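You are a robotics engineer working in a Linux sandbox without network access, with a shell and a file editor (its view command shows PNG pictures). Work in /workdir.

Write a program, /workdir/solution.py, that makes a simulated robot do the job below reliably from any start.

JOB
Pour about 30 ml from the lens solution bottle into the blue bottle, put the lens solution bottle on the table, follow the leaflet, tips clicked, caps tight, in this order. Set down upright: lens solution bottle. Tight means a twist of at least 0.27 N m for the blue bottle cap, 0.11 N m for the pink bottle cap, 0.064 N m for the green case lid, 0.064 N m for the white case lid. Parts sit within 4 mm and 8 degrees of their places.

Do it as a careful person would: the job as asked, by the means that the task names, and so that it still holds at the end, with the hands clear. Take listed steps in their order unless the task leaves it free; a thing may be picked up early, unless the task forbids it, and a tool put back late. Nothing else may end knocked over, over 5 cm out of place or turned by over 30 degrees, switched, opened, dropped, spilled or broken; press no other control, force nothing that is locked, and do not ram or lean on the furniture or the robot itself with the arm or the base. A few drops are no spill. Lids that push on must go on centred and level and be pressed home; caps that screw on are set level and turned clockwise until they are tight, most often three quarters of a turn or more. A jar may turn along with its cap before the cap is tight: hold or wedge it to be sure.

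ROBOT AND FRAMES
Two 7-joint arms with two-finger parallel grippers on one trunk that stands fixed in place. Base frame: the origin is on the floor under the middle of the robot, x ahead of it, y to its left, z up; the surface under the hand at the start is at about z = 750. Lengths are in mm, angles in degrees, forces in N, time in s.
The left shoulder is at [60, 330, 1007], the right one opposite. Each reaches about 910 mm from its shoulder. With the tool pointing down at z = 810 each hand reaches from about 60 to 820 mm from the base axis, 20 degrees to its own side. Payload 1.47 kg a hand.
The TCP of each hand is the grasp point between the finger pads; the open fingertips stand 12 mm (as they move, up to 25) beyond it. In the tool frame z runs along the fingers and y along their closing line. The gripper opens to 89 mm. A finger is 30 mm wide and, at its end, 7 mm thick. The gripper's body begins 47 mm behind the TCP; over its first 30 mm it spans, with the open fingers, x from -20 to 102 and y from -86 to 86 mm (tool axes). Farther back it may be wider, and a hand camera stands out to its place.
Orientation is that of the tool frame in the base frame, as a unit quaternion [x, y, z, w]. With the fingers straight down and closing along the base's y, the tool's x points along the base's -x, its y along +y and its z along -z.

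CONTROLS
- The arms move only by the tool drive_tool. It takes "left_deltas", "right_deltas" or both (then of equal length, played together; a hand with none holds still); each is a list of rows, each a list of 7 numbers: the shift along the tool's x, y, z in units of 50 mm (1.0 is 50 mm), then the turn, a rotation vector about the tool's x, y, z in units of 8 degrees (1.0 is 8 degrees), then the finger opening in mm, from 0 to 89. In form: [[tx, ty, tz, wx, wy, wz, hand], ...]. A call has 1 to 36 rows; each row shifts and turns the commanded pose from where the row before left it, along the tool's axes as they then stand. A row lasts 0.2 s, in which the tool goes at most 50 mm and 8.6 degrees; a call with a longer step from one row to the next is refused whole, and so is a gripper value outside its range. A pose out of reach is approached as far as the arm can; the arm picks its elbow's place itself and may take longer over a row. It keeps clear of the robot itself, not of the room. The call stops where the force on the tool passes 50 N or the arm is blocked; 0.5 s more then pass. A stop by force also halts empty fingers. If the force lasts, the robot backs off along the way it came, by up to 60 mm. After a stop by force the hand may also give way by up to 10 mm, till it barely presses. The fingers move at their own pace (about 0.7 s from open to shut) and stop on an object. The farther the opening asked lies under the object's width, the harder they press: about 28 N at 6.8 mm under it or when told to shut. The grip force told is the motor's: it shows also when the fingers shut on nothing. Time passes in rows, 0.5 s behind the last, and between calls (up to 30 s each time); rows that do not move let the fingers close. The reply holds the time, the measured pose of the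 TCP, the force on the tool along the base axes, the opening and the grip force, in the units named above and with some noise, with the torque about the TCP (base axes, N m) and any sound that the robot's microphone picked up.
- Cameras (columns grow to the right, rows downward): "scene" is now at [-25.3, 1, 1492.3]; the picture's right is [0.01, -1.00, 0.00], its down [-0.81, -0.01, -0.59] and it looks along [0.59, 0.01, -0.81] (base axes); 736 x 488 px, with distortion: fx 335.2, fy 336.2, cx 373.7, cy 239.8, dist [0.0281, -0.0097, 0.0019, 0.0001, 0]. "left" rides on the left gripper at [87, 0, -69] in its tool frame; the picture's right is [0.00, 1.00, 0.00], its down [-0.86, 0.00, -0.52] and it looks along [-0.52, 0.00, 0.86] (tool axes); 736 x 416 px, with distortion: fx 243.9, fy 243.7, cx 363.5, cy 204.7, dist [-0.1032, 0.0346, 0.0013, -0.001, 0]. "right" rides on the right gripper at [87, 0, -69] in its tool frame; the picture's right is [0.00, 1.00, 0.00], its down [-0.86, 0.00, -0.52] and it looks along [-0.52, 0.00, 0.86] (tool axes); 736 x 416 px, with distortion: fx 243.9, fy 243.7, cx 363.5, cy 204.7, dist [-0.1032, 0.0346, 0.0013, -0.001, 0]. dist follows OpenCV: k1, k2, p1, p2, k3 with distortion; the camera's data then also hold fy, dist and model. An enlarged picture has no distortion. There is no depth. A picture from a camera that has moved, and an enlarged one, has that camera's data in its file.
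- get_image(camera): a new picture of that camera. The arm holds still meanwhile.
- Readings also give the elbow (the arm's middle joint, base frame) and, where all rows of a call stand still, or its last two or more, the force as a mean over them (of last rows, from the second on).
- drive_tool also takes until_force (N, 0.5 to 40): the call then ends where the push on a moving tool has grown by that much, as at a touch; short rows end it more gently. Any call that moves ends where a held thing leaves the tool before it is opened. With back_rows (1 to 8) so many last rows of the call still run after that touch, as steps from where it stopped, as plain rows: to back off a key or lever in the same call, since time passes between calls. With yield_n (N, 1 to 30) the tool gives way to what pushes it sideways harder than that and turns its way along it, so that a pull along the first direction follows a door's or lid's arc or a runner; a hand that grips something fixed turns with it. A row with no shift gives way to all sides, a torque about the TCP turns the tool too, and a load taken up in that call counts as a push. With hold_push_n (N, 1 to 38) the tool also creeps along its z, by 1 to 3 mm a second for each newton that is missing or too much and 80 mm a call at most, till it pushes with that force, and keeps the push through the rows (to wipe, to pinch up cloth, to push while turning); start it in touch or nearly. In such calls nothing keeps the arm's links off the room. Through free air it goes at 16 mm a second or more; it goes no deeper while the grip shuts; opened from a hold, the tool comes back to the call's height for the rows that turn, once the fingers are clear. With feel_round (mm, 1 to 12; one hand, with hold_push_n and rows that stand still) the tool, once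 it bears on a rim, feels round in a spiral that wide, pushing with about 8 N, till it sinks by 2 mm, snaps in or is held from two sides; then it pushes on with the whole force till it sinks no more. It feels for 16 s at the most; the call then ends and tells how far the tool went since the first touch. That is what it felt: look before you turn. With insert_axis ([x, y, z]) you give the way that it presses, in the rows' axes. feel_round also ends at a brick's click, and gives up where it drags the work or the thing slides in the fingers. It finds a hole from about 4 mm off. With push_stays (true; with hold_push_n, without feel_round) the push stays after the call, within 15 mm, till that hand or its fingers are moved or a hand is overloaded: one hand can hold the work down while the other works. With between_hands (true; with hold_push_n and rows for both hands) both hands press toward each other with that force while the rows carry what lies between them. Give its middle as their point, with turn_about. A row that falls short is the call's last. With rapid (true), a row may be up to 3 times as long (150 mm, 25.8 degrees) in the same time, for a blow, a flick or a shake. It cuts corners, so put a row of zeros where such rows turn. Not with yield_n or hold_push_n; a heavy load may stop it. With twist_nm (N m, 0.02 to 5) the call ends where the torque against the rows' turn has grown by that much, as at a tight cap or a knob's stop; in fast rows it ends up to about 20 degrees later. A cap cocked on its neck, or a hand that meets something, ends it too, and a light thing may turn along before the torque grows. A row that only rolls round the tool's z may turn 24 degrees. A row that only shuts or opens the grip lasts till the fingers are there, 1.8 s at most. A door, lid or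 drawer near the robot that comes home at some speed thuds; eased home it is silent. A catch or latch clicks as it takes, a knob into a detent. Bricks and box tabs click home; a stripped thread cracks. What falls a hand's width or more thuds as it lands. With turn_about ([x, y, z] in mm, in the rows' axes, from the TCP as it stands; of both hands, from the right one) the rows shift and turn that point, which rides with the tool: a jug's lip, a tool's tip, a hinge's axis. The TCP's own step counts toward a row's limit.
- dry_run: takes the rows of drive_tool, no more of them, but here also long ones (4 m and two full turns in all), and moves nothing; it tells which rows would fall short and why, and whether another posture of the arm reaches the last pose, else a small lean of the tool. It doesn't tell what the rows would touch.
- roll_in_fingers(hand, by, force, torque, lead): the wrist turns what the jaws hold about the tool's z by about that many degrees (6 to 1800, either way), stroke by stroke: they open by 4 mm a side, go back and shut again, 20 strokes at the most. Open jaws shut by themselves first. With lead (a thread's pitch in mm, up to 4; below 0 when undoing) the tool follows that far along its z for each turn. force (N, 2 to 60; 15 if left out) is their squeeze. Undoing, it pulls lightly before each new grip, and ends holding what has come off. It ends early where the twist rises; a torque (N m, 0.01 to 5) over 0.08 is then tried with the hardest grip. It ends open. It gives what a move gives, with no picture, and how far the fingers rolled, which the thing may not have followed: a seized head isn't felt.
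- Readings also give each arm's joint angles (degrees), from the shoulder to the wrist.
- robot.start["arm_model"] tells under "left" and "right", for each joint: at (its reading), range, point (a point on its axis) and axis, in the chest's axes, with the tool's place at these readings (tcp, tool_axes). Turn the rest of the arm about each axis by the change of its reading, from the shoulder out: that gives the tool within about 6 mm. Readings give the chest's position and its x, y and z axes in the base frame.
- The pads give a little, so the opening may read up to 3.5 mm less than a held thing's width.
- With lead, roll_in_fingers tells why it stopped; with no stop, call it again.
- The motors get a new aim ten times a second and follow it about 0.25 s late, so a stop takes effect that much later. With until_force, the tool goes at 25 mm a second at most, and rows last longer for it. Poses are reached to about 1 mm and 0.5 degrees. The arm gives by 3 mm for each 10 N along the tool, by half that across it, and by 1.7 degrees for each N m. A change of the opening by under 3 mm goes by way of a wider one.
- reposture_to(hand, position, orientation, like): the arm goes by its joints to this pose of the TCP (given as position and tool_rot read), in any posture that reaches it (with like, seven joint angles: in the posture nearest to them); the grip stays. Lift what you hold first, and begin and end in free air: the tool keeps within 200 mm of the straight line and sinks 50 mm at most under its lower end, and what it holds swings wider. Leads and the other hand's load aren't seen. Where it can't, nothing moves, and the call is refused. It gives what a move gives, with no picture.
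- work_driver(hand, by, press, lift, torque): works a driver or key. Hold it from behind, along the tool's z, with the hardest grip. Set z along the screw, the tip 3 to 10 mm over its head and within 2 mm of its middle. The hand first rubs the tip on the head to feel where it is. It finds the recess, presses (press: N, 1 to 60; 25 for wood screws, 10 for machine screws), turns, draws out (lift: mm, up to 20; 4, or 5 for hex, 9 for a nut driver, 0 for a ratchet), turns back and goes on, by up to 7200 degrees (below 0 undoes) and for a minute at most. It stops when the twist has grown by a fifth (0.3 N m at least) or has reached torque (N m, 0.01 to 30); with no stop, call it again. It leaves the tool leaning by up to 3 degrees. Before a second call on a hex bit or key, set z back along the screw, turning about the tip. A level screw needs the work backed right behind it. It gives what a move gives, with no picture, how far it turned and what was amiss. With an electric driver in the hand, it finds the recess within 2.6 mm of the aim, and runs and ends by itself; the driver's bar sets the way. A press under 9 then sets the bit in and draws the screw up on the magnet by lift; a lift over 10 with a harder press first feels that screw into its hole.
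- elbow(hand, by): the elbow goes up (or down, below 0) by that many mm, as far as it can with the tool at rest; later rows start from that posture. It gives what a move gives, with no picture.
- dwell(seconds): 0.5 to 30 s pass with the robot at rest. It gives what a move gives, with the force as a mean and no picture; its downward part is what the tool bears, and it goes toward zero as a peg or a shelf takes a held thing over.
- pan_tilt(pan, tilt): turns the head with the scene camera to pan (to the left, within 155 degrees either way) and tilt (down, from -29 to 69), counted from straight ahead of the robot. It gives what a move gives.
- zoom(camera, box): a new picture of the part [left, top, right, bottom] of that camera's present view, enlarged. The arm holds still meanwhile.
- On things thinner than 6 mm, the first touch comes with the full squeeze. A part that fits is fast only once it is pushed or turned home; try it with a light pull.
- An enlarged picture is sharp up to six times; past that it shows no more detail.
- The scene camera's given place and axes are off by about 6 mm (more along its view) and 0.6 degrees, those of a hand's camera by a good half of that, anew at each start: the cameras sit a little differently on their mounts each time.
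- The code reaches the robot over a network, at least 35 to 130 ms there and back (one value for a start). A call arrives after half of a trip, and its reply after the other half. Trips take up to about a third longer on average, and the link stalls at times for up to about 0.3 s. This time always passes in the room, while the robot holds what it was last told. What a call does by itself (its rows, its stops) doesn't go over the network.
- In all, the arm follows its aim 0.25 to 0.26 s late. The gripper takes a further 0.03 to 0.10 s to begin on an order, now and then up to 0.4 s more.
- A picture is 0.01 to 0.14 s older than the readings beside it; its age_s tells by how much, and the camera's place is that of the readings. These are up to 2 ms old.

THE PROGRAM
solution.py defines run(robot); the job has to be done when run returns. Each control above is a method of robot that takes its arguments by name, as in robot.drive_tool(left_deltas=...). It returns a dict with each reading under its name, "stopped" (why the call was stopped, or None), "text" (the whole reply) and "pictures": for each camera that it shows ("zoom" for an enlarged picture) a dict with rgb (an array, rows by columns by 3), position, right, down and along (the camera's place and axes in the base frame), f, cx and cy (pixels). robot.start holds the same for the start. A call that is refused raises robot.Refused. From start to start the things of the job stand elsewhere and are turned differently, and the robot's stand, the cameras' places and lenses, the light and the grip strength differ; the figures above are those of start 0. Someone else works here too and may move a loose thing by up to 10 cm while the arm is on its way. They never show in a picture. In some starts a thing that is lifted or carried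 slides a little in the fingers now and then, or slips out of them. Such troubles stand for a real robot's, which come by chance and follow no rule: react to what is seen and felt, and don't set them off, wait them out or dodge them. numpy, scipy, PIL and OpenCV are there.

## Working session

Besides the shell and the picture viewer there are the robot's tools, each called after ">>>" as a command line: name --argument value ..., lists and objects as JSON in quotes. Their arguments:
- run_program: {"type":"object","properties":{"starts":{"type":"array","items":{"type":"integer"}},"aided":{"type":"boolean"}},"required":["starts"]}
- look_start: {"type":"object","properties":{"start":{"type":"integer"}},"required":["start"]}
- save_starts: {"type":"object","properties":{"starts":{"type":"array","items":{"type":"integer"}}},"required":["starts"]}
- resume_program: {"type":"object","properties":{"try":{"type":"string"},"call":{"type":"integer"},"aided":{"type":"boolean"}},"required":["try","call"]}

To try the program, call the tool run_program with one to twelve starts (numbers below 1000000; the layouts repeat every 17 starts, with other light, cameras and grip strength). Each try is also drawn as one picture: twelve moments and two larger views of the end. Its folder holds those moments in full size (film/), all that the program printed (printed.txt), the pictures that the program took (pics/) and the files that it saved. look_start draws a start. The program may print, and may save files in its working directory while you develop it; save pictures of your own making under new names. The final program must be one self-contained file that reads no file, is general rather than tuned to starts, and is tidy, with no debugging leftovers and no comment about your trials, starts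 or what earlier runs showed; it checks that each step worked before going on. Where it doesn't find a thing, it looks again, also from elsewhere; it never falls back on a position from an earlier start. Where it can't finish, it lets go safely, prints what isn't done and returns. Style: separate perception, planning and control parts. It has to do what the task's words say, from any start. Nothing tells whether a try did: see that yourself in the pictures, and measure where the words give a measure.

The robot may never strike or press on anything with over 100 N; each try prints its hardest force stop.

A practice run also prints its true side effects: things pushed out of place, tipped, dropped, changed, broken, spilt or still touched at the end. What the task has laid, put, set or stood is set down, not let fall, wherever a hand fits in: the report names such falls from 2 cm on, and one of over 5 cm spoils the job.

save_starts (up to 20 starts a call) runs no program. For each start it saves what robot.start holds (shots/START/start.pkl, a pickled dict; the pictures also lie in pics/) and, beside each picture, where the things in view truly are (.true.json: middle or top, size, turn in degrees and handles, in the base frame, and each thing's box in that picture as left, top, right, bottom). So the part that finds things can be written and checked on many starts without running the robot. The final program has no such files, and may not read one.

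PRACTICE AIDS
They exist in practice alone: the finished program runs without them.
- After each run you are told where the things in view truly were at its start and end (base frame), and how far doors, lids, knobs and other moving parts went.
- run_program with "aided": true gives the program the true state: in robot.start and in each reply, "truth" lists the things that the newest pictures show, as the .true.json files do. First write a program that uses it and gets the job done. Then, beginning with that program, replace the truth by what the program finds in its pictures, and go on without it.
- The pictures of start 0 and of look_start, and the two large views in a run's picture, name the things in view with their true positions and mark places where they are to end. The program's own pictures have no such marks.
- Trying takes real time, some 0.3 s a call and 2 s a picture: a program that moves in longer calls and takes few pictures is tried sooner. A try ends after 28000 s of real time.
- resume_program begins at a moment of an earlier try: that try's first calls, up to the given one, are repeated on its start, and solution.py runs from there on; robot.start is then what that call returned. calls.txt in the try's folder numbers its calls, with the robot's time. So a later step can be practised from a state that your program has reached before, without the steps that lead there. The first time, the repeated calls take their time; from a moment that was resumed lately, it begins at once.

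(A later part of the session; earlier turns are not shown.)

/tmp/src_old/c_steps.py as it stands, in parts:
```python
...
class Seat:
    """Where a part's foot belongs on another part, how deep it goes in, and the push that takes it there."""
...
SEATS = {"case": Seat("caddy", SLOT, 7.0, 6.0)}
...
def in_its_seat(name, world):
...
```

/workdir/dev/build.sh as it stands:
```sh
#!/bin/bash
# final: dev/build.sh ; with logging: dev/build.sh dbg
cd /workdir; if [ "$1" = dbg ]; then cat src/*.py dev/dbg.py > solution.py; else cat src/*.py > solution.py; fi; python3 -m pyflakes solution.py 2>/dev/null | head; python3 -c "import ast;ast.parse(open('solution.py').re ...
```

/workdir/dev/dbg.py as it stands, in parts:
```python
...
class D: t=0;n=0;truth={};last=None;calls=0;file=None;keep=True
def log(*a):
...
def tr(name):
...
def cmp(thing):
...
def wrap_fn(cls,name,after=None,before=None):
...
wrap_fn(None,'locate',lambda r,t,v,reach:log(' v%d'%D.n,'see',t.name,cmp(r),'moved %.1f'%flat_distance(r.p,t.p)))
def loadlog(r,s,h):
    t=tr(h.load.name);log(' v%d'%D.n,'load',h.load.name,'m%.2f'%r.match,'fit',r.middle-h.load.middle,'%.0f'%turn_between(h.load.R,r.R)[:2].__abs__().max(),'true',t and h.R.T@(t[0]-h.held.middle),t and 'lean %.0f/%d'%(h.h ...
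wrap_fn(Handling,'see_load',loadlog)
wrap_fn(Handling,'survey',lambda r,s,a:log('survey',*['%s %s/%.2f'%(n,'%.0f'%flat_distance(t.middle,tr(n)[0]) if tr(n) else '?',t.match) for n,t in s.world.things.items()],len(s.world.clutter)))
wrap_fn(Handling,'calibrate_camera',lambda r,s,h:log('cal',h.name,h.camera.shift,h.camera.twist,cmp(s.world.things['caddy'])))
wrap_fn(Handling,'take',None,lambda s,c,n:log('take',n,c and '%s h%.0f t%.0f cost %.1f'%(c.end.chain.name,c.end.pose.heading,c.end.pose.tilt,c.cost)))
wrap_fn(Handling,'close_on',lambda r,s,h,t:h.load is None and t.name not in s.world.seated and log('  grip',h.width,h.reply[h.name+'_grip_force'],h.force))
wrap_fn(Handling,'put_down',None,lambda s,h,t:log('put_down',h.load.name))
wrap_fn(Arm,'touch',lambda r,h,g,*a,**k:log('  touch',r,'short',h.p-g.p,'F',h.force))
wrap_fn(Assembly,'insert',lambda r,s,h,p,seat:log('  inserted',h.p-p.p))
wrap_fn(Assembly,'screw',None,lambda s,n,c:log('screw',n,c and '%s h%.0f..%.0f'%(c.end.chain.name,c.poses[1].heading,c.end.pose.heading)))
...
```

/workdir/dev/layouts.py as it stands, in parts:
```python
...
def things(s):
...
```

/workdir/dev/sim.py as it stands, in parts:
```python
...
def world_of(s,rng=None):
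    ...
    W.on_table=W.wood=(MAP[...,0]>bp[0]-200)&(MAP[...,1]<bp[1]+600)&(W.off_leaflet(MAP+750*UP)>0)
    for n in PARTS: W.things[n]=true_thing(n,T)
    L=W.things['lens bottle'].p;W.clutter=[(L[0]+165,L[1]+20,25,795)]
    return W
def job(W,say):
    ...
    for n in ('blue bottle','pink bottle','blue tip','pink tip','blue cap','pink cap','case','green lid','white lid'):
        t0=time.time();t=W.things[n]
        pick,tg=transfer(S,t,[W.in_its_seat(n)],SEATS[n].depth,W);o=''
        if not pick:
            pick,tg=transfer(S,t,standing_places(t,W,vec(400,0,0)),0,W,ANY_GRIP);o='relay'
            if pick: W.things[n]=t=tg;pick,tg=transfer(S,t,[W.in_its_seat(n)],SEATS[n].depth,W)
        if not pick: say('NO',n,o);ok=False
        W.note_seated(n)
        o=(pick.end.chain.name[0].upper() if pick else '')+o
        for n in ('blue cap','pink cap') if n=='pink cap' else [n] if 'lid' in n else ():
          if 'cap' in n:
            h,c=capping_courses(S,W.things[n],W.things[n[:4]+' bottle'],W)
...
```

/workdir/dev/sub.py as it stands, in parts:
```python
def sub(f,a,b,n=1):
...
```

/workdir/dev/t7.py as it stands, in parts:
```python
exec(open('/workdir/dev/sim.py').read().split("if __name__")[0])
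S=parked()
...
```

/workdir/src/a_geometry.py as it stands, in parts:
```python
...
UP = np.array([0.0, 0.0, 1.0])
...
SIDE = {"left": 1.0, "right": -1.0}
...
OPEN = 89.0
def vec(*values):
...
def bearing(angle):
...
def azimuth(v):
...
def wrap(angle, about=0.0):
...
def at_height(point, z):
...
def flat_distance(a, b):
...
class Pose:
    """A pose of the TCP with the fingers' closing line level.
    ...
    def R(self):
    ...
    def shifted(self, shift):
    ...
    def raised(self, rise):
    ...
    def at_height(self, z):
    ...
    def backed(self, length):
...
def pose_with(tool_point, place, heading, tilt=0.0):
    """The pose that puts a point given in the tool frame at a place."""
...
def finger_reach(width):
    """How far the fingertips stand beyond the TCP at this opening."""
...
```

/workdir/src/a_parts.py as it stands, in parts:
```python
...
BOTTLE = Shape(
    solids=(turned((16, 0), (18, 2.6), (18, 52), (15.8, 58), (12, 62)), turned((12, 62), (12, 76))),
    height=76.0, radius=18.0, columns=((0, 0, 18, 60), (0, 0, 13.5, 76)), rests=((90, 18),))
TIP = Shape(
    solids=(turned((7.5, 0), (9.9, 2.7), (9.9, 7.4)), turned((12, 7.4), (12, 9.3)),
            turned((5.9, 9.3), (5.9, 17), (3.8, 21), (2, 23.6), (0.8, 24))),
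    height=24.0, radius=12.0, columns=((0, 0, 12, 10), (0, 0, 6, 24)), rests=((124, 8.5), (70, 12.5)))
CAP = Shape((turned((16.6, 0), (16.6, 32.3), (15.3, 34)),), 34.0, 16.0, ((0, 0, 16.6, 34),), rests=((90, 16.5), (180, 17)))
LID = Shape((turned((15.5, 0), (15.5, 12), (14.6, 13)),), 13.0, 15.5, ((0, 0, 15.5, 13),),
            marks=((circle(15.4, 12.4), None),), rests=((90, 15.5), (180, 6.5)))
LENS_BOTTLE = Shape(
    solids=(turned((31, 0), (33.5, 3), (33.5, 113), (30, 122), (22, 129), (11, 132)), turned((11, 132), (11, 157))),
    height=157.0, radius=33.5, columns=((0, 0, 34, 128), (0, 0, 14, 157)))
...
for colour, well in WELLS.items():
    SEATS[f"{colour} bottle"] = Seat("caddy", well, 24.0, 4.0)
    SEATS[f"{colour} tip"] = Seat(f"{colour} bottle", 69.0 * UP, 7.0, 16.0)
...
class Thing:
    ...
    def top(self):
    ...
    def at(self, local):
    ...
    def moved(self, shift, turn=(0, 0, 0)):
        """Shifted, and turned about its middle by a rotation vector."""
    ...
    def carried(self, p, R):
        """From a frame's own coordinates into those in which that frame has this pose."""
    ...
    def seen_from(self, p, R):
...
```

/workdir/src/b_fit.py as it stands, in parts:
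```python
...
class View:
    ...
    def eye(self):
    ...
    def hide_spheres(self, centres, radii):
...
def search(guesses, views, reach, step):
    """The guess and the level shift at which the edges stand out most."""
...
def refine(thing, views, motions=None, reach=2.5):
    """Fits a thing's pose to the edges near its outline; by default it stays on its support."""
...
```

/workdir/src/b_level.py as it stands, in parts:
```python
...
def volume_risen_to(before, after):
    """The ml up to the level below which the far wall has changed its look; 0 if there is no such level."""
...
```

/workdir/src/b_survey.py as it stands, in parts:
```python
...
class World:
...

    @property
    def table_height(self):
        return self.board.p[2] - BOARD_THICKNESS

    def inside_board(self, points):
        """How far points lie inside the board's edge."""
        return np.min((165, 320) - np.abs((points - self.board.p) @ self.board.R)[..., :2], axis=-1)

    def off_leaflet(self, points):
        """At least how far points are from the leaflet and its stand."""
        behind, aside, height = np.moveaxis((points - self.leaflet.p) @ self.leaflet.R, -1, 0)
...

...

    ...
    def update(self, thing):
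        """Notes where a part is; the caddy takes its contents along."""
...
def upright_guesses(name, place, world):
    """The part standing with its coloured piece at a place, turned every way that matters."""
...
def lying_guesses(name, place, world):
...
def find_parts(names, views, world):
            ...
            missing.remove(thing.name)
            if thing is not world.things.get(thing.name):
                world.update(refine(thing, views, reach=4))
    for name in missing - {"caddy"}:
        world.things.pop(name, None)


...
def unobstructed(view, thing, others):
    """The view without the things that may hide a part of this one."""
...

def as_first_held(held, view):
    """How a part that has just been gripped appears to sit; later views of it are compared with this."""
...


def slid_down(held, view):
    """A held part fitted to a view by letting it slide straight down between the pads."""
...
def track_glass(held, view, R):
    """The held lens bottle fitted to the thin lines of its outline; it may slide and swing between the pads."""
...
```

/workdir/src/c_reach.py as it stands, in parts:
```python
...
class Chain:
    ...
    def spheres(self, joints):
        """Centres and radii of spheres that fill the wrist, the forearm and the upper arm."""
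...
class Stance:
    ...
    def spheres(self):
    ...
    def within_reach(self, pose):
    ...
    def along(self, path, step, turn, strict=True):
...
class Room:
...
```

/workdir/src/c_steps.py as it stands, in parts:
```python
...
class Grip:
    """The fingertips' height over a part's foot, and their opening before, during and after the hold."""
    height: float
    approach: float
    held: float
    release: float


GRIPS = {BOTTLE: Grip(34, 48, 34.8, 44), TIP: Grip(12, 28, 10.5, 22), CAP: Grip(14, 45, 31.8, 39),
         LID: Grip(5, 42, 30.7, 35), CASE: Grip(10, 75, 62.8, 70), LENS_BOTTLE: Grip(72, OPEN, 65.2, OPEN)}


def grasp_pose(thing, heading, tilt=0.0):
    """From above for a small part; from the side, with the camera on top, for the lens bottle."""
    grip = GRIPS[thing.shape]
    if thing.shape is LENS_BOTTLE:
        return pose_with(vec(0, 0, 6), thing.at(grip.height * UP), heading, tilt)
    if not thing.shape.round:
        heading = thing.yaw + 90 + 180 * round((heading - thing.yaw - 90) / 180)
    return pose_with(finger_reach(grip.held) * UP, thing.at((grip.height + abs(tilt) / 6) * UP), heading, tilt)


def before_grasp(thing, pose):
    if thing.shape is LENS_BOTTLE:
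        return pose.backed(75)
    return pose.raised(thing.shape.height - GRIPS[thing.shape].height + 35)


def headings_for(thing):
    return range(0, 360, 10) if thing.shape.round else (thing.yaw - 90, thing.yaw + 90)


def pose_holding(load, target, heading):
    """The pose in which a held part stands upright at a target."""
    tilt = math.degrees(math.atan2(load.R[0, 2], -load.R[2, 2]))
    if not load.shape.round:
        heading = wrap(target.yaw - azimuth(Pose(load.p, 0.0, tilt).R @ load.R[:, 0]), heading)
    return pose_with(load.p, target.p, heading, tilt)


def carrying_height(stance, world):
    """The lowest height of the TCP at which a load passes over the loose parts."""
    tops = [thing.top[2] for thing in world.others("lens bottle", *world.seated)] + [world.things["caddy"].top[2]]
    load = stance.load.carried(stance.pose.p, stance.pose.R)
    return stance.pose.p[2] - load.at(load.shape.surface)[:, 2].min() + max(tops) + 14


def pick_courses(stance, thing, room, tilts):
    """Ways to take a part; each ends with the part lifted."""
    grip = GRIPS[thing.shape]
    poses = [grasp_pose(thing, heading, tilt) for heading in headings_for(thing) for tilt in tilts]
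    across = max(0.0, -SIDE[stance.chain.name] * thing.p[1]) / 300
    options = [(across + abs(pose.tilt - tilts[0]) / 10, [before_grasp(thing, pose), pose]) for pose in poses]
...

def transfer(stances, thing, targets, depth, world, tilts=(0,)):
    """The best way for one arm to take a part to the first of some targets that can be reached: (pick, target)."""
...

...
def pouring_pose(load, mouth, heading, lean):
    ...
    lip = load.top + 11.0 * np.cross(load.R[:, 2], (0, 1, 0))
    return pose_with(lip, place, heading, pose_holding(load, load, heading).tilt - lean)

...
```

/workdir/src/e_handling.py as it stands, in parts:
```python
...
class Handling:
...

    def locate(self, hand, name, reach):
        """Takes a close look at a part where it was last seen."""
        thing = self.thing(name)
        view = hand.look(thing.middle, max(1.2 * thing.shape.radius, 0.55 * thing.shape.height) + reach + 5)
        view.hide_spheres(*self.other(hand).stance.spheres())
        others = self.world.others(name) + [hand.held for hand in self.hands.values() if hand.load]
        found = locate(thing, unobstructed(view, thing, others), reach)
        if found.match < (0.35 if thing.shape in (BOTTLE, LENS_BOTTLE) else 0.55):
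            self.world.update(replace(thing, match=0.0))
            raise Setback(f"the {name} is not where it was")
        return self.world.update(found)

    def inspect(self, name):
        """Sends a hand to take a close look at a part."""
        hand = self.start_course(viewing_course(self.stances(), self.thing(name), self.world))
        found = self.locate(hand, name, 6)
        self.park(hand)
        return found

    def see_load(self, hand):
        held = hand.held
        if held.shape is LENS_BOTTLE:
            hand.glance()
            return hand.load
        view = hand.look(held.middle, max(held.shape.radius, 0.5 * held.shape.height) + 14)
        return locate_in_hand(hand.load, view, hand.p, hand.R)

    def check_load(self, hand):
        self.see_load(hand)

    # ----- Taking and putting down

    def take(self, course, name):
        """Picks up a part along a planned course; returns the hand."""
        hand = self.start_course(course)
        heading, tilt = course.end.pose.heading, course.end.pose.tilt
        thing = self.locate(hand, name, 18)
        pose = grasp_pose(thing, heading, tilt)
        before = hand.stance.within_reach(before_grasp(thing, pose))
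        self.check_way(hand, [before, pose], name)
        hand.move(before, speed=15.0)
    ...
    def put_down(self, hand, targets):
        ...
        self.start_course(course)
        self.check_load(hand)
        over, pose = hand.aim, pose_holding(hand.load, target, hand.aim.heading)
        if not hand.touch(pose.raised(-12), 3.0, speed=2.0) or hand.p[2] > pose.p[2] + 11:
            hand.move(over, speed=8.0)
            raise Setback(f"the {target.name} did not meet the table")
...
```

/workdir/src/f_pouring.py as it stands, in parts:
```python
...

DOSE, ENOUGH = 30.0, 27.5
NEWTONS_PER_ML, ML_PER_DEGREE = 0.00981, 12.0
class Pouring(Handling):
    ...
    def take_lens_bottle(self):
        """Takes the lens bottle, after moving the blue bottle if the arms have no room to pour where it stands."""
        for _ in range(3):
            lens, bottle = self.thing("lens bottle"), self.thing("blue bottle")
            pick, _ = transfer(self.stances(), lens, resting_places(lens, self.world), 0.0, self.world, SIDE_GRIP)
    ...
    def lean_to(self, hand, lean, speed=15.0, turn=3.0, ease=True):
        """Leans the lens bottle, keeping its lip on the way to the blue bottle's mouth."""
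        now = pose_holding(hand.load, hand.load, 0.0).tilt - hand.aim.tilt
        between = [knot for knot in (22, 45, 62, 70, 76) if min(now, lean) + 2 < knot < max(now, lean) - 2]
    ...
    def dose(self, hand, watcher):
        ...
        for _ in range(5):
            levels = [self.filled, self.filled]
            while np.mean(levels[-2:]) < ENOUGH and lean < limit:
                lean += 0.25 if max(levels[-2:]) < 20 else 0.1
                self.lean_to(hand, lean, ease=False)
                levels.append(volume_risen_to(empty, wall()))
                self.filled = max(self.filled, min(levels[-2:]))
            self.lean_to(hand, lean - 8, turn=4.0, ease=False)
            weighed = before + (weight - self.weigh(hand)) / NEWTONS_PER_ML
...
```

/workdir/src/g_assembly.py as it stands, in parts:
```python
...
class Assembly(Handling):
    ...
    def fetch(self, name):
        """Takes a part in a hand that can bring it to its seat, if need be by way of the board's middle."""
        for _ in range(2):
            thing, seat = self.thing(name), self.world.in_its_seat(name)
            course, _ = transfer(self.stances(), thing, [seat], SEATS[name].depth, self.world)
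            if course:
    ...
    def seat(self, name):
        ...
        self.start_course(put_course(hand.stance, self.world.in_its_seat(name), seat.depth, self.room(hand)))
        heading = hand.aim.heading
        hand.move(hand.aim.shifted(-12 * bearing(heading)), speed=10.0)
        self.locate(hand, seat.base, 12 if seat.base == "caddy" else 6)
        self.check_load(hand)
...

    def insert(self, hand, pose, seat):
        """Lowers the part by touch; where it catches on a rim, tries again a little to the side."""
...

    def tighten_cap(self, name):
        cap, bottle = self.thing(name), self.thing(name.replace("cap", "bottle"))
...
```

```bash
cd /workdir && cat > /tmp/e4.py <<'E'
exec(open('/workdir/dev/sub.py').read())
sub('a_parts','Seat("caddy", well, 24.0, 4.0)','Seat("caddy", well, 24.0, 7.0)')
sub('a_parts','''    @property
    def middle(self):''','''    @property
    def fallen(self):
        return self.lean > 20

    @property
    def lowest(self):
        return self.at(self.shape.surface)[:, 2].min()

    @property
    def middle(self):''')
# ---- survey
sub('b_survey','''            if thing is not world.things.get(thing.name):
                world.update(refine(thing, views, reach=4))
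''','''            old = world.things.get(thing.name)
            in_place = old and old.match and flat_distance(old.middle, thing.middle) < 10
            if thing is not old and not (in_place and abs(old.lean - thing.lean) > 20):
                world.update(refine(thing, views, reach=4))
''')
sub('b_survey','''def as_first_held(''','''def locate_loose(thing, view, reach, world):
    """As locate, for a part that may stand or lie otherwise than it seemed."""
    found = locate(thing, view, reach)
    if found.match > 0.8 and not thing.fallen:
        return found
    kinds = {}
    for guess in upright_guesses(thing.name, thing.middle, world) + lying_guesses(thing.name, thing.middle, world):
        kinds.setdefault(round(guess.lean), []).append(guess)
    others = [refine(search(guesses, [view], reach, 1.5), [view]) for guesses in kinds.values()]
    return max([found, *others], key=lambda fit: fit.match + 0.05 * (fit is found) + 0.1 * (not fit.fallen))


def as_first_held(''')
# ---- steps
sub('c_steps','''    """The fingertips' height over a part's foot, and their opening before, during and after the hold."""
    height: float
    approach: float
    held: float
    release: float
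''','''    """Where on its axis a part is held, the opening before, during and after the hold, and the point on the pads.

    That point lies inset from the fingertips' end, and aside from their middle, away from the camera.
    """
    height: float
    approach: float
    held: float
    release: float
    inset: float = 0.0
    aside: float = 0.0
''')
sub('c_steps','''LENS_BOTTLE: Grip(72, OPEN, 65.2, OPEN)}
''','''LENS_BOTTLE: Grip(72, OPEN, 65.2, OPEN, 13.5)}
FALLEN_GRIPS = {BOTTLE: Grip(40, 52, 34.8, 44, 7, 0), TIP: Grip(8.4, 38, 23, 32, 4.5, 10),
                CAP: Grip(20, 48, 31.8, 39, 5, 3), LID: Grip(6.5, 44, 30.7, 37, 4, 8)}


def grip_for(thing):
    return (FALLEN_GRIPS if thing.fallen else GRIPS)[thing.shape]
''')
s=open('src/c_steps.py').read()
i=s.index('def grasp_pose');j=s.index('def transfer(')
s=s[:i]+'''def grasp_pose(thing, heading, tilt=0.0):
    """A fallen part is gripped with its top toward the camera, so that tilting the hand stands it up."""
    grip = grip_for(thing)
    if thing.fallen and thing.lean < 170:
        heading = wrap(azimuth(thing.R[:, 2]), heading)
    if not thing.shape.round:
        heading = thing.yaw + 90 + 180 * round((heading - thing.yaw - 90) / 180)
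    height = grip.height + (0.0 if grip.inset else abs(tilt) / 6)
    return pose_with(vec(-grip.aside, 0, finger_reach(grip.held) - grip.inset), thing.at(height * UP), heading, tilt)


def before_grasp(thing, pose):
    if thing.shape is LENS_BOTTLE:
        return pose.backed(75)
    return pose.raised(thing.shape.height - grip_for(thing).height + 35)


def headings_for(thing):
    if thing.fallen and thing.lean < 170:
        return (azimuth(thing.R[:, 2]),)
    return range(0, 360, 10) if thing.shape.round else (thing.yaw - 90, thing.yaw + 90)


def righting_tilts(thing):
    """Tilts for gripping a fallen part, first those that leave the hand most room to turn it upright."""
    grip, angles = grip_for(thing), np.radians(np.arange(max(55 - thing.lean, -30), 12, 3))
    corner = (15 + grip.aside * np.sign(-angles)) * np.abs(np.sin(angles)) + grip.inset * np.cos(angles)
    room = thing.at(grip.height * UP)[2] - thing.lowest - 2.0
    return np.degrees(angles[corner <= max(room, corner.min())])


def upright_tilt(load):
    """The hand's tilt at which the held part is upright."""
    return wrap(math.degrees(math.atan2(load.R[0, 2], -load.R[2, 2])), 90.0)


def pose_holding(load, target, heading, lean=0.0):
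    """The pose in which a held part stands at a target, upright or leaning on an edge."""
    tilt = upright_tilt(load) - lean
    if not load.shape.round:
        heading = wrap(target.yaw - azimuth(Pose(load.p, 0.0, tilt).R @ load.R[:, 0]), heading)
    pose = pose_with(load.p, target.p, heading, tilt)
    return pose.raised(target.p[2] - load.carried(pose.p, pose.R).lowest) if lean else pose


def carrying_height(stance, world):
    """The lowest height of the TCP at which a load passes over the loose parts."""
    tops = [thing.top[2] for thing in world.others("lens bottle", *world.seated)] + [world.things["caddy"].top[2]]
    return stance.pose.p[2] - stance.load.carried(stance.pose.p, stance.pose.R).lowest + max(tops) + 14


def pick_courses(stance, thing, room, tilts):
    """Ways to take a part; each ends with the part lifted."""
    grip, tilts = grip_for(thing), righting_tilts(thing) if thing.fallen else tilts
    poses = [grasp_pose(thing, heading, tilt) for heading in headings_for(thing) for tilt in tilts]
    across = max(0.0, -SIDE[stance.chain.name] * thing.p[1]) / 300
    options = [(across + abs(pose.tilt - tilts[0]) / (3 if thing.fallen else 10), [before_grasp(thing, pose), pose])
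               for pose in poses]
    for course in courses(replace(stance, width=grip.approach), options, room):
        pose = course.end.pose
        holding = replace(course.end, width=grip.held, load=thing.seen_from(pose.p, pose.R))
        lifted = list(holding.along([pose.raised(30)], 30.0, 8.0))[-1]
        if lifted:
            yield replace(course, end=lifted)


def release_width(stance):
    return max(GRIPS[stance.load.shape].release, stance.width + 8 * (stance.load.shape is TIP))


def put_course(stance, target, depth, room):
    """A way to bring the held part over a target, to lower it there and to let go.

    A part that was gripped lying is left leaning by as much as the hand cannot tilt so near the table.
    """
    load, options = stance.load, []
    leans = [0.0] if load.shape is LENS_BOTTLE else {max(upright_tilt(load) - most, 0.0) for most in range(48, 76, 4)}
    for heading, lean in itertools.product(range(0, 360, 10 * len(leans) ** 0.5 // 1 == 0 or 10) if load.shape.round else [0], leans):
        pose = pose_holding(load, target, heading, lean)
        options.append((lean / 3, [pose.raised(depth + 35), pose.raised(depth), pose]))
    return best_course(stance, options, room, carrying_height(stance, room.world), load=None, width=release_width(stance))


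'''.replace('range(0, 360, 10 * len(leans) ** 0.5 // 1 == 0 or 10)','range(0, 360, 10)')+s[j:]
open('src/c_steps.py','w').write(s)
sub('c_steps','pose_holding(load, load, heading).tilt - lean','upright_tilt(load) - lean')
sub('f_pouring','pose_holding(hand.load, hand.load, 0.0).tilt - hand.aim.tilt','upright_tilt(hand.load) - hand.aim.tilt')
# ---- handling
s=open('src/e_handling.py').read()
i=s.index('    def locate(self')
s=s[:i]+'''    def locate(self, hand, name, reach):
        """Takes a close look at a part where it was last seen."""
        thing = self.thing(name)
        view = hand.look(thing.middle, max(1.2 * thing.shape.radius, 0.55 * thing.shape.height) + reach + 5)
        view.hide_spheres(*self.other(hand).stance.spheres())
        view = unobstructed(view, thing, self.world.others(name) + [hand.held for hand in self.hands.values() if hand.load])
        if thing.shape.rests and name not in self.world.seated and reach > 4:
            found = locate_loose(thing, view, reach, self.world)
        else:
            found = locate(thing, view, reach)
        if found.match < (0.35 if thing.shape in (BOTTLE, LENS_BOTTLE) else 0.55):
            self.world.update(replace(thing, match=0.0))
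            raise Setback(f"the {name} is not where it was")
        return self.world.update(found)

    def inspect(self, name):
        """Sends a hand to take a close look at a part."""
        hand = self.start_course(viewing_course(self.stances(), self.thing(name), self.world))
        found = self.locate(hand, name, 6)
        self.park(hand)
        return found

    def view_of_load(self, hand):
        held = hand.held
        return hand.look(held.middle - 4 * UP, max(held.shape.radius, 0.5 * held.shape.height) + 16)

    def check_load(self, hand):
        """Looks at the held part and notes how it has slid in the fingers; tells whether that could be made out."""
        if hand.load.shape is LENS_BOTTLE:
            view = hand.glance()
            seen = track_glass(hand.held, view, hand.R).seen_from(hand.p, hand.R)
            if seen.match > 0.5 and np.any(np.abs(seen.top - hand.load.top) > (1.6, 9.0, 3.0)):
                hand.load = seen
            return seen.match > 0.5
        view = self.view_of_load(hand)
        seen = slid_down(hand.load_look.carried(hand.p, hand.R), view).seen_from(hand.p, hand.R)
        slide, clear = seen.p - hand.load_look.p, seen.match > 0.6 * hand.load_look.match
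        if clear and np.linalg.norm(slide) > 1.0:
            hand.load, hand.load_look = hand.load.moved(slide), hand.load_look.moved(slide)
        return clear

    def require_firm_hold(self, hand):
        if not self.check_load(hand) and self.world.attempt < 4:
            raise Setback(f"the {hand.load.name} has shifted in the fingers")

    # ----- Taking and putting down

    def take(self, course, name):
        """Picks up a part along a planned course; returns the hand."""
        hand, expected = self.start_course(course), self.thing(name)
        heading, tilt = course.end.pose.heading, course.end.pose.tilt
        thing = self.locate(hand, name, 18)
        if abs(thing.lean - expected.lean) > 20:
            raise Setback(f"the {name} does not rest as it seemed to")
        pose = grasp_pose(thing, heading, tilt)
        before = hand.stance.within_reach(before_grasp(thing, pose))
        self.check_way(hand, [before, pose], name)
        hand.move(before, speed=15.0)
        try:
            if hand.touch(pose, 6.0, speed=5.0):
                raise Setback(f"the fingers met something at the {name}")
            if thing.shape is not LENS_BOTTLE and not thing.fallen:
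                thing = self.locate(hand, name, 4)
            pose = grasp_pose(thing, heading, tilt)
            hand.settle(pose, within=0.7)
            self.close_on(hand, thing)
        except Setback:
            hand.move(before, speed=10.0)
            raise
        load = thing.seen_from(hand.p, hand.R)
        hand.load, hand.load_width = load.moved(-load.at(grip_for(thing).height * UP) * (0, 1, 0)), hand.width
        del self.world.things[name]
        if thing.shape is not LENS_BOTTLE:
            view = self.view_of_load(hand)
            hand.load_look = as_first_held(hand.held, view).seen_from(hand.p, hand.R)
        hand.move(pose.raised(30), speed=8.0)
        return hand

    def close_on(self, hand, thing):
        opening = hand.opening
        if abs(hand.grip(0.0) - grip_for(thing).held) > 3.0:
            hand.grip(opening)
            raise Setback(f"the fingers did not close on the {thing.name}")

    def let_go(self, hand, thing):
        """Opens the fingers and draws them clear of the part, which now stands as given."""
        width = release_width(hand.stance)
        hand.load = None
        self.world.update(thing)
        hand.grip(width)
        hand.move(hand.stance.within_reach(before_grasp(thing, hand.aim)), speed=10.0)

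    def put_down(self, hand, targets):
        """Stands the held part on the first of some free places that the hand can reach."""
        self.check_load(hand)
        for target in targets:
            course = put_course(hand.stance, target, 0.0, self.room(hand))
            if course:
                break
        else:
            raise Setback(f"there is no place for the {hand.load.name}")
        self.start_course(course)
        if not hand.touch(course.poses[-1].raised(-12), 3.0, speed=3.0):
            hand.move(course.poses[0], speed=8.0)
            raise Setback(f"the {target.name} did not meet the table")
        if hand.held.lowest > target.p[2] + 5 and self.check_load(hand) and hand.held.lowest > target.p[2] + 5:
            hand.move(course.poses[0], speed=8.0)
            raise Setback(f"something is in the way under the {target.name}")
        reach = 8 + min(hand.held.lean, 14)
        self.let_go(hand, replace(target, p=at_height(hand.held.middle, target.p[2]), match=1.0))
        self.locate(hand, target.name, reach)

    def move_part(self, name, targets, tilts=ANY_GRIP):
        course, target = transfer(self.stances(), self.thing(name), targets, 0.0, self.world, tilts)
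        hand = self.take(course, name)
        self.put_down(hand, [target, *targets])
        self.park(hand)

    def stand_up(self, name):
        """Stands a fallen part on its foot; what the hand cannot turn in one go takes another round."""
        for _ in range(4):
            if not self.thing(name).fallen:
                return
            self.move_part(name, resting_places(self.thing(name), self.world))
        raise Setback(f"the {name} does not stay upright")
'''
open('src/e_handling.py','w').write(s)
# ---- pouring
sub('f_pouring','''                self.check_load(hand)
                self.lean_to(hand, lean)
            watcher.look(self.thing("blue bottle").top, 60)
''','''                self.require_firm_hold(hand)
                self.lean_to(hand, lean)
''')
sub('f_pouring','''        self.check_load(hand)
        self.lean_to(hand, lean, speed=3.0, turn=1.0)

''','''        self.require_firm_hold(hand)
        self.lean_to(hand, lean, speed=3.0, turn=1.0)

''')
sub('f_pouring','DOSE, ENOUGH = 30.0, 27.5','DOSE, ENOUGH, AFTER_RUN = 30.0, 26.5, 5.3')
sub('f_pouring','''            levels = [self.filled, self.filled]
            while np.mean(levels[-2:]) < ENOUGH and lean < limit:
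                lean += 0.25 if max(levels[-2:]) < 20 else 0.1
                self.lean_to(hand, lean, ease=False)
                levels.append(volume_risen_to(empty, wall()))
                self.filled = max(self.filled, min(levels[-2:]))
''','''            stop_at = max(DOSE - AFTER_RUN, (DOSE + self.filled) / 2)
            while self.filled < stop_at and lean < limit:
                lean += 0.25 if self.filled < 18 else 0.12
                self.check_load(hand)
                self.lean_to(hand, lean, ease=False)
                self.filled = np.clip(volume_risen_to(empty, wall()), self.filled - 2, self.filled + 10).clip(0)
'''.replace('                self.check_load(hand)\n',''))
sub('f_pouring','''        for _ in range(3):
            lens, bottle''','''        self.stand_up("blue bottle")
        for _ in range(3):
            lens, bottle''')
# ---- assembly
sub('g_assembly','''        for _ in range(2):
            thing, seat =''','''        for _ in range(2):
            self.stand_up(name)
            thing, seat =''')
sub('g_assembly','''        self.check_load(hand)
        self.insert(hand, pose_holding(hand.load, self.world.in_its_seat(name), heading), seat)
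        self.let_go(hand)
''','''        self.require_firm_hold(hand)
        target = self.world.in_its_seat(name)
        self.insert(hand, target)
        self.let_go(hand, target)
''')
sub('g_assembly','''        heading = hand.aim.heading
        hand.move(hand.aim.shifted(-12 * bearing(heading)), speed=10.0)
''','''        hand.move(hand.aim.shifted(-12 * bearing(hand.aim.heading)), speed=10.0)
''')
s=open('src/g_assembly.py').read()
i=s.index('    def insert(');j=s.index('    def tighten_cap')
s=s[:i]+'''    def insert(self, hand, target):
        """Lowers the part by touch till it is home; where it catches on a rim, tries again a little to the side."""
        seat = SEATS[target.name]
        for offset in PECKS:
            pose = pose_holding(hand.load, target, hand.aim.heading).shifted(offset)
            entry = pose.raised(seat.depth + 2.5)
            if not hand.touch(entry.raised(2), 4.0, speed=4.0):
                hand.settle(entry)
                hand.touch(pose.raised(-4 - 0.8 * seat.push), seat.push, speed=1.5)
            if target.shape is TIP and "snap" in hand.reply["text"]:
                return
            if hand.held.p[2] > target.p[2] + 2.0:
                self.check_load(hand)
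            if -3.0 < hand.held.p[2] - target.p[2] < 2.0:
                return
            if hand.held.p[2] < target.p[2]:
                break
            hand.move(hand.aim.at_height(max(entry.p[2], hand.p[2]) + 3), speed=5.0)
        hand.move(hand.aim.at_height(entry.p[2] + 30), speed=8.0)
        raise Setback(f"the {target.name} does not go in")

'''+s[j:]
open('src/g_assembly.py','w').write(s)
f='/workdir/dev/dbg.py'
s=open(f).read();i=s.index('def loadlog');j=s.index("wrap_fn(Handling,'survey'")
s=s[:i]+'''def loadlog(r,s,h):
    t=tr(h.load.name);log(' v%d'%D.n,'load',h.load.name,r,D.fit,'true',t and h.R.T@(t[0]-h.held.middle),t and 'lean %.0f/%d'%(h.held.lean,t[2]),'w',h.width)
wrap_fn(Handling,'check_load',loadlog)
wrap_fn(None,'slid_down',lambda r,h,v:setattr(D,'fit','m%.2f/%.2f s%.1f'%(r.match,h.match,h.p[2]-r.p[2])))
wrap_fn(None,'track_glass',lambda r,h,v,R:setattr(D,'fit','m%.2f %s'%(r.match,R.T@(r.top-h.top))))
wrap_fn(None,'locate_loose',lambda r,t,*a:abs(r.lean-t.lean)>5 and log('  refit',cmp(r)))
'''+s[j:]
s=s.replace("lambda r,s,h,p,seat:log('  inserted',h.p-p.p)","lambda r,s,h,t:log('  inserted',h.held.p-t.p)")
open(f,'w').write(s)
sub('/workdir/dev/sim.py','''        t0=time.time();t=W.things[n]
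''','''        t0=time.time();t=W.things[n]
        while t.fallen:
            pick,tg=transfer(S,t,resting_places(t,W),0,W)
            if not pick: say('NO RIGHT',n,'%.0f'%t.lean);t=W.things[n]=replace(t,R=np.eye(3),p=at_height(t.middle,758));break
            put=put_course(pick.end,tg,0,Room(W,other_arm(S,pick.end.chain.name),[n]));res=upright_tilt(pick.end.load)-put.end.pose.tilt
            say('%s %.0f:%.0f>%.0f'%(n[-3:],t.lean,pick.end.pose.tilt,put.end.pose.tilt))
            g=[x for x in lying_guesses(n,tg.p,W) if abs(x.lean-res)<(35 if res>20 else 0) and x.lean<t.lean-5]
            if res>20 and not g: say('STUCK');t=W.things[n]=tg;break
            t=W.things[n]=min(g,key=lambda x:abs(wrap(azimuth(x.R[:,2])-put.end.pose.heading))) if g else tg
''')
sub('/workdir/dev/sim.py','''        W.things[n]=t
    return W''','''        if s>=1000 and t.shape.rests and n!='blue bottle' and rng.random()<.5: g=lying_guesses(n,t.p,W);t=g[rng.integers(len(g))]
        W.things[n]=t
    return W''')
E
python3 /tmp/e4.py && dev/build.sh dbg && bash dev/sims.sh 1000 1007 | sed 's/.*|//'
```

```text
 R, L, tip 70:-12>58 L, R, cap 90:-30>60 L, R l-112/76 3.7 90 2.3 l-104/76 3.3 90 2.2 8s, R, R l18, lid 90:-24>60 R l24, 22s
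 L, R, tip 124:-9>68 tip 70:-12>58 R, tip 70:-12>58 R, R, cap 90:-30>60 R l-104/76 3.3 90 2.5 l-80/76 3.3 90 2.5 7s, R, lid 90:-24>60 R r18, lid 90:0>68 STUCK R r24, 25s
 R, tle 90:-30>60 L, tip 124:-9>68 tip 70:-12>58 R, tip 70:-12>58 R, cap 90:-30>60 L, cap 180:-24>72 cap 90:-30>60 R r144/76 4.1 60 3.0 l-120/76 3.8 90 2.6 12s, L, lid 90:-24>60 L r18, lid 90:-24>60 L l24, 31s
 L, tle 90:-30>60 R, R, tip 124:-3>72 tip 70:-12>58 R, cap 90:-24>66 L, cap 90:-30>60 R r112/76 3.8 60 2.8 l-104/76 3.5 90 2.3 6s, R, R l18, lid 90:-24>60 L l24, 22s
 R, L, R, L, R, R l-136/76 3.5 90 2.6 l-144/76 3.6 60 2.8 9s, R, R l18, R l24, 19s
 R, R, R, tip 124:-9>72 tip 70:-12>58 L, R, R r176/76 3.9 90 2.4 l-168/76 4.0 60 3.3 6s, L, R l18, lid 90:-24>60 R r24, 22s
 R, L, R, R, cap 90:-30>60 R, R l-112/76 3.2 90 2.5 r128/76 3.3 59 3.0, L, L l18, lid 90:-24>60 R l24, 16s
 L, R, tip 70:-12>58 R, L, R, R r151/76 4.2 60 2.9 l-136/76 3.7 60 3.1 6s, R, lid 90:-24>60 L l18, lid 90:-24>60 R l24, 19s
```

```bash
cd /workdir && cat > dev/rep.sh <<'E'
#!/bin/bash
# one-screen report of a batch: dev/rep.sh 034
cd /workdir; for d in $(ls -d runs/$1_* | sort -t t -k3 -n); do echo "== ${d#runs/} $(tail -1 $d/log.txt | cut -c1-60) $(grep -h FILLED $d/log.txt | awk '{printf "%s ",$4}') w$(grep -h '  weight' $d/log.txt | awk 'NR==1{a=$4}{b=$4}END{printf "%.0f",(a-b)/.00981}')"; grep -h "PRINT Could\|MOVED\| ! \|refit" $d/log.txt | grep -v "heard: snap$" | sed 's/PRINT Could not//;s/drive_tool//;s/  */ /g;s/; the commanded pose.*//' | cut -c1-${2:-125} | head -${3:-8}; done
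E
chmod +x dev/rep.sh
```

```text
(no output)
```

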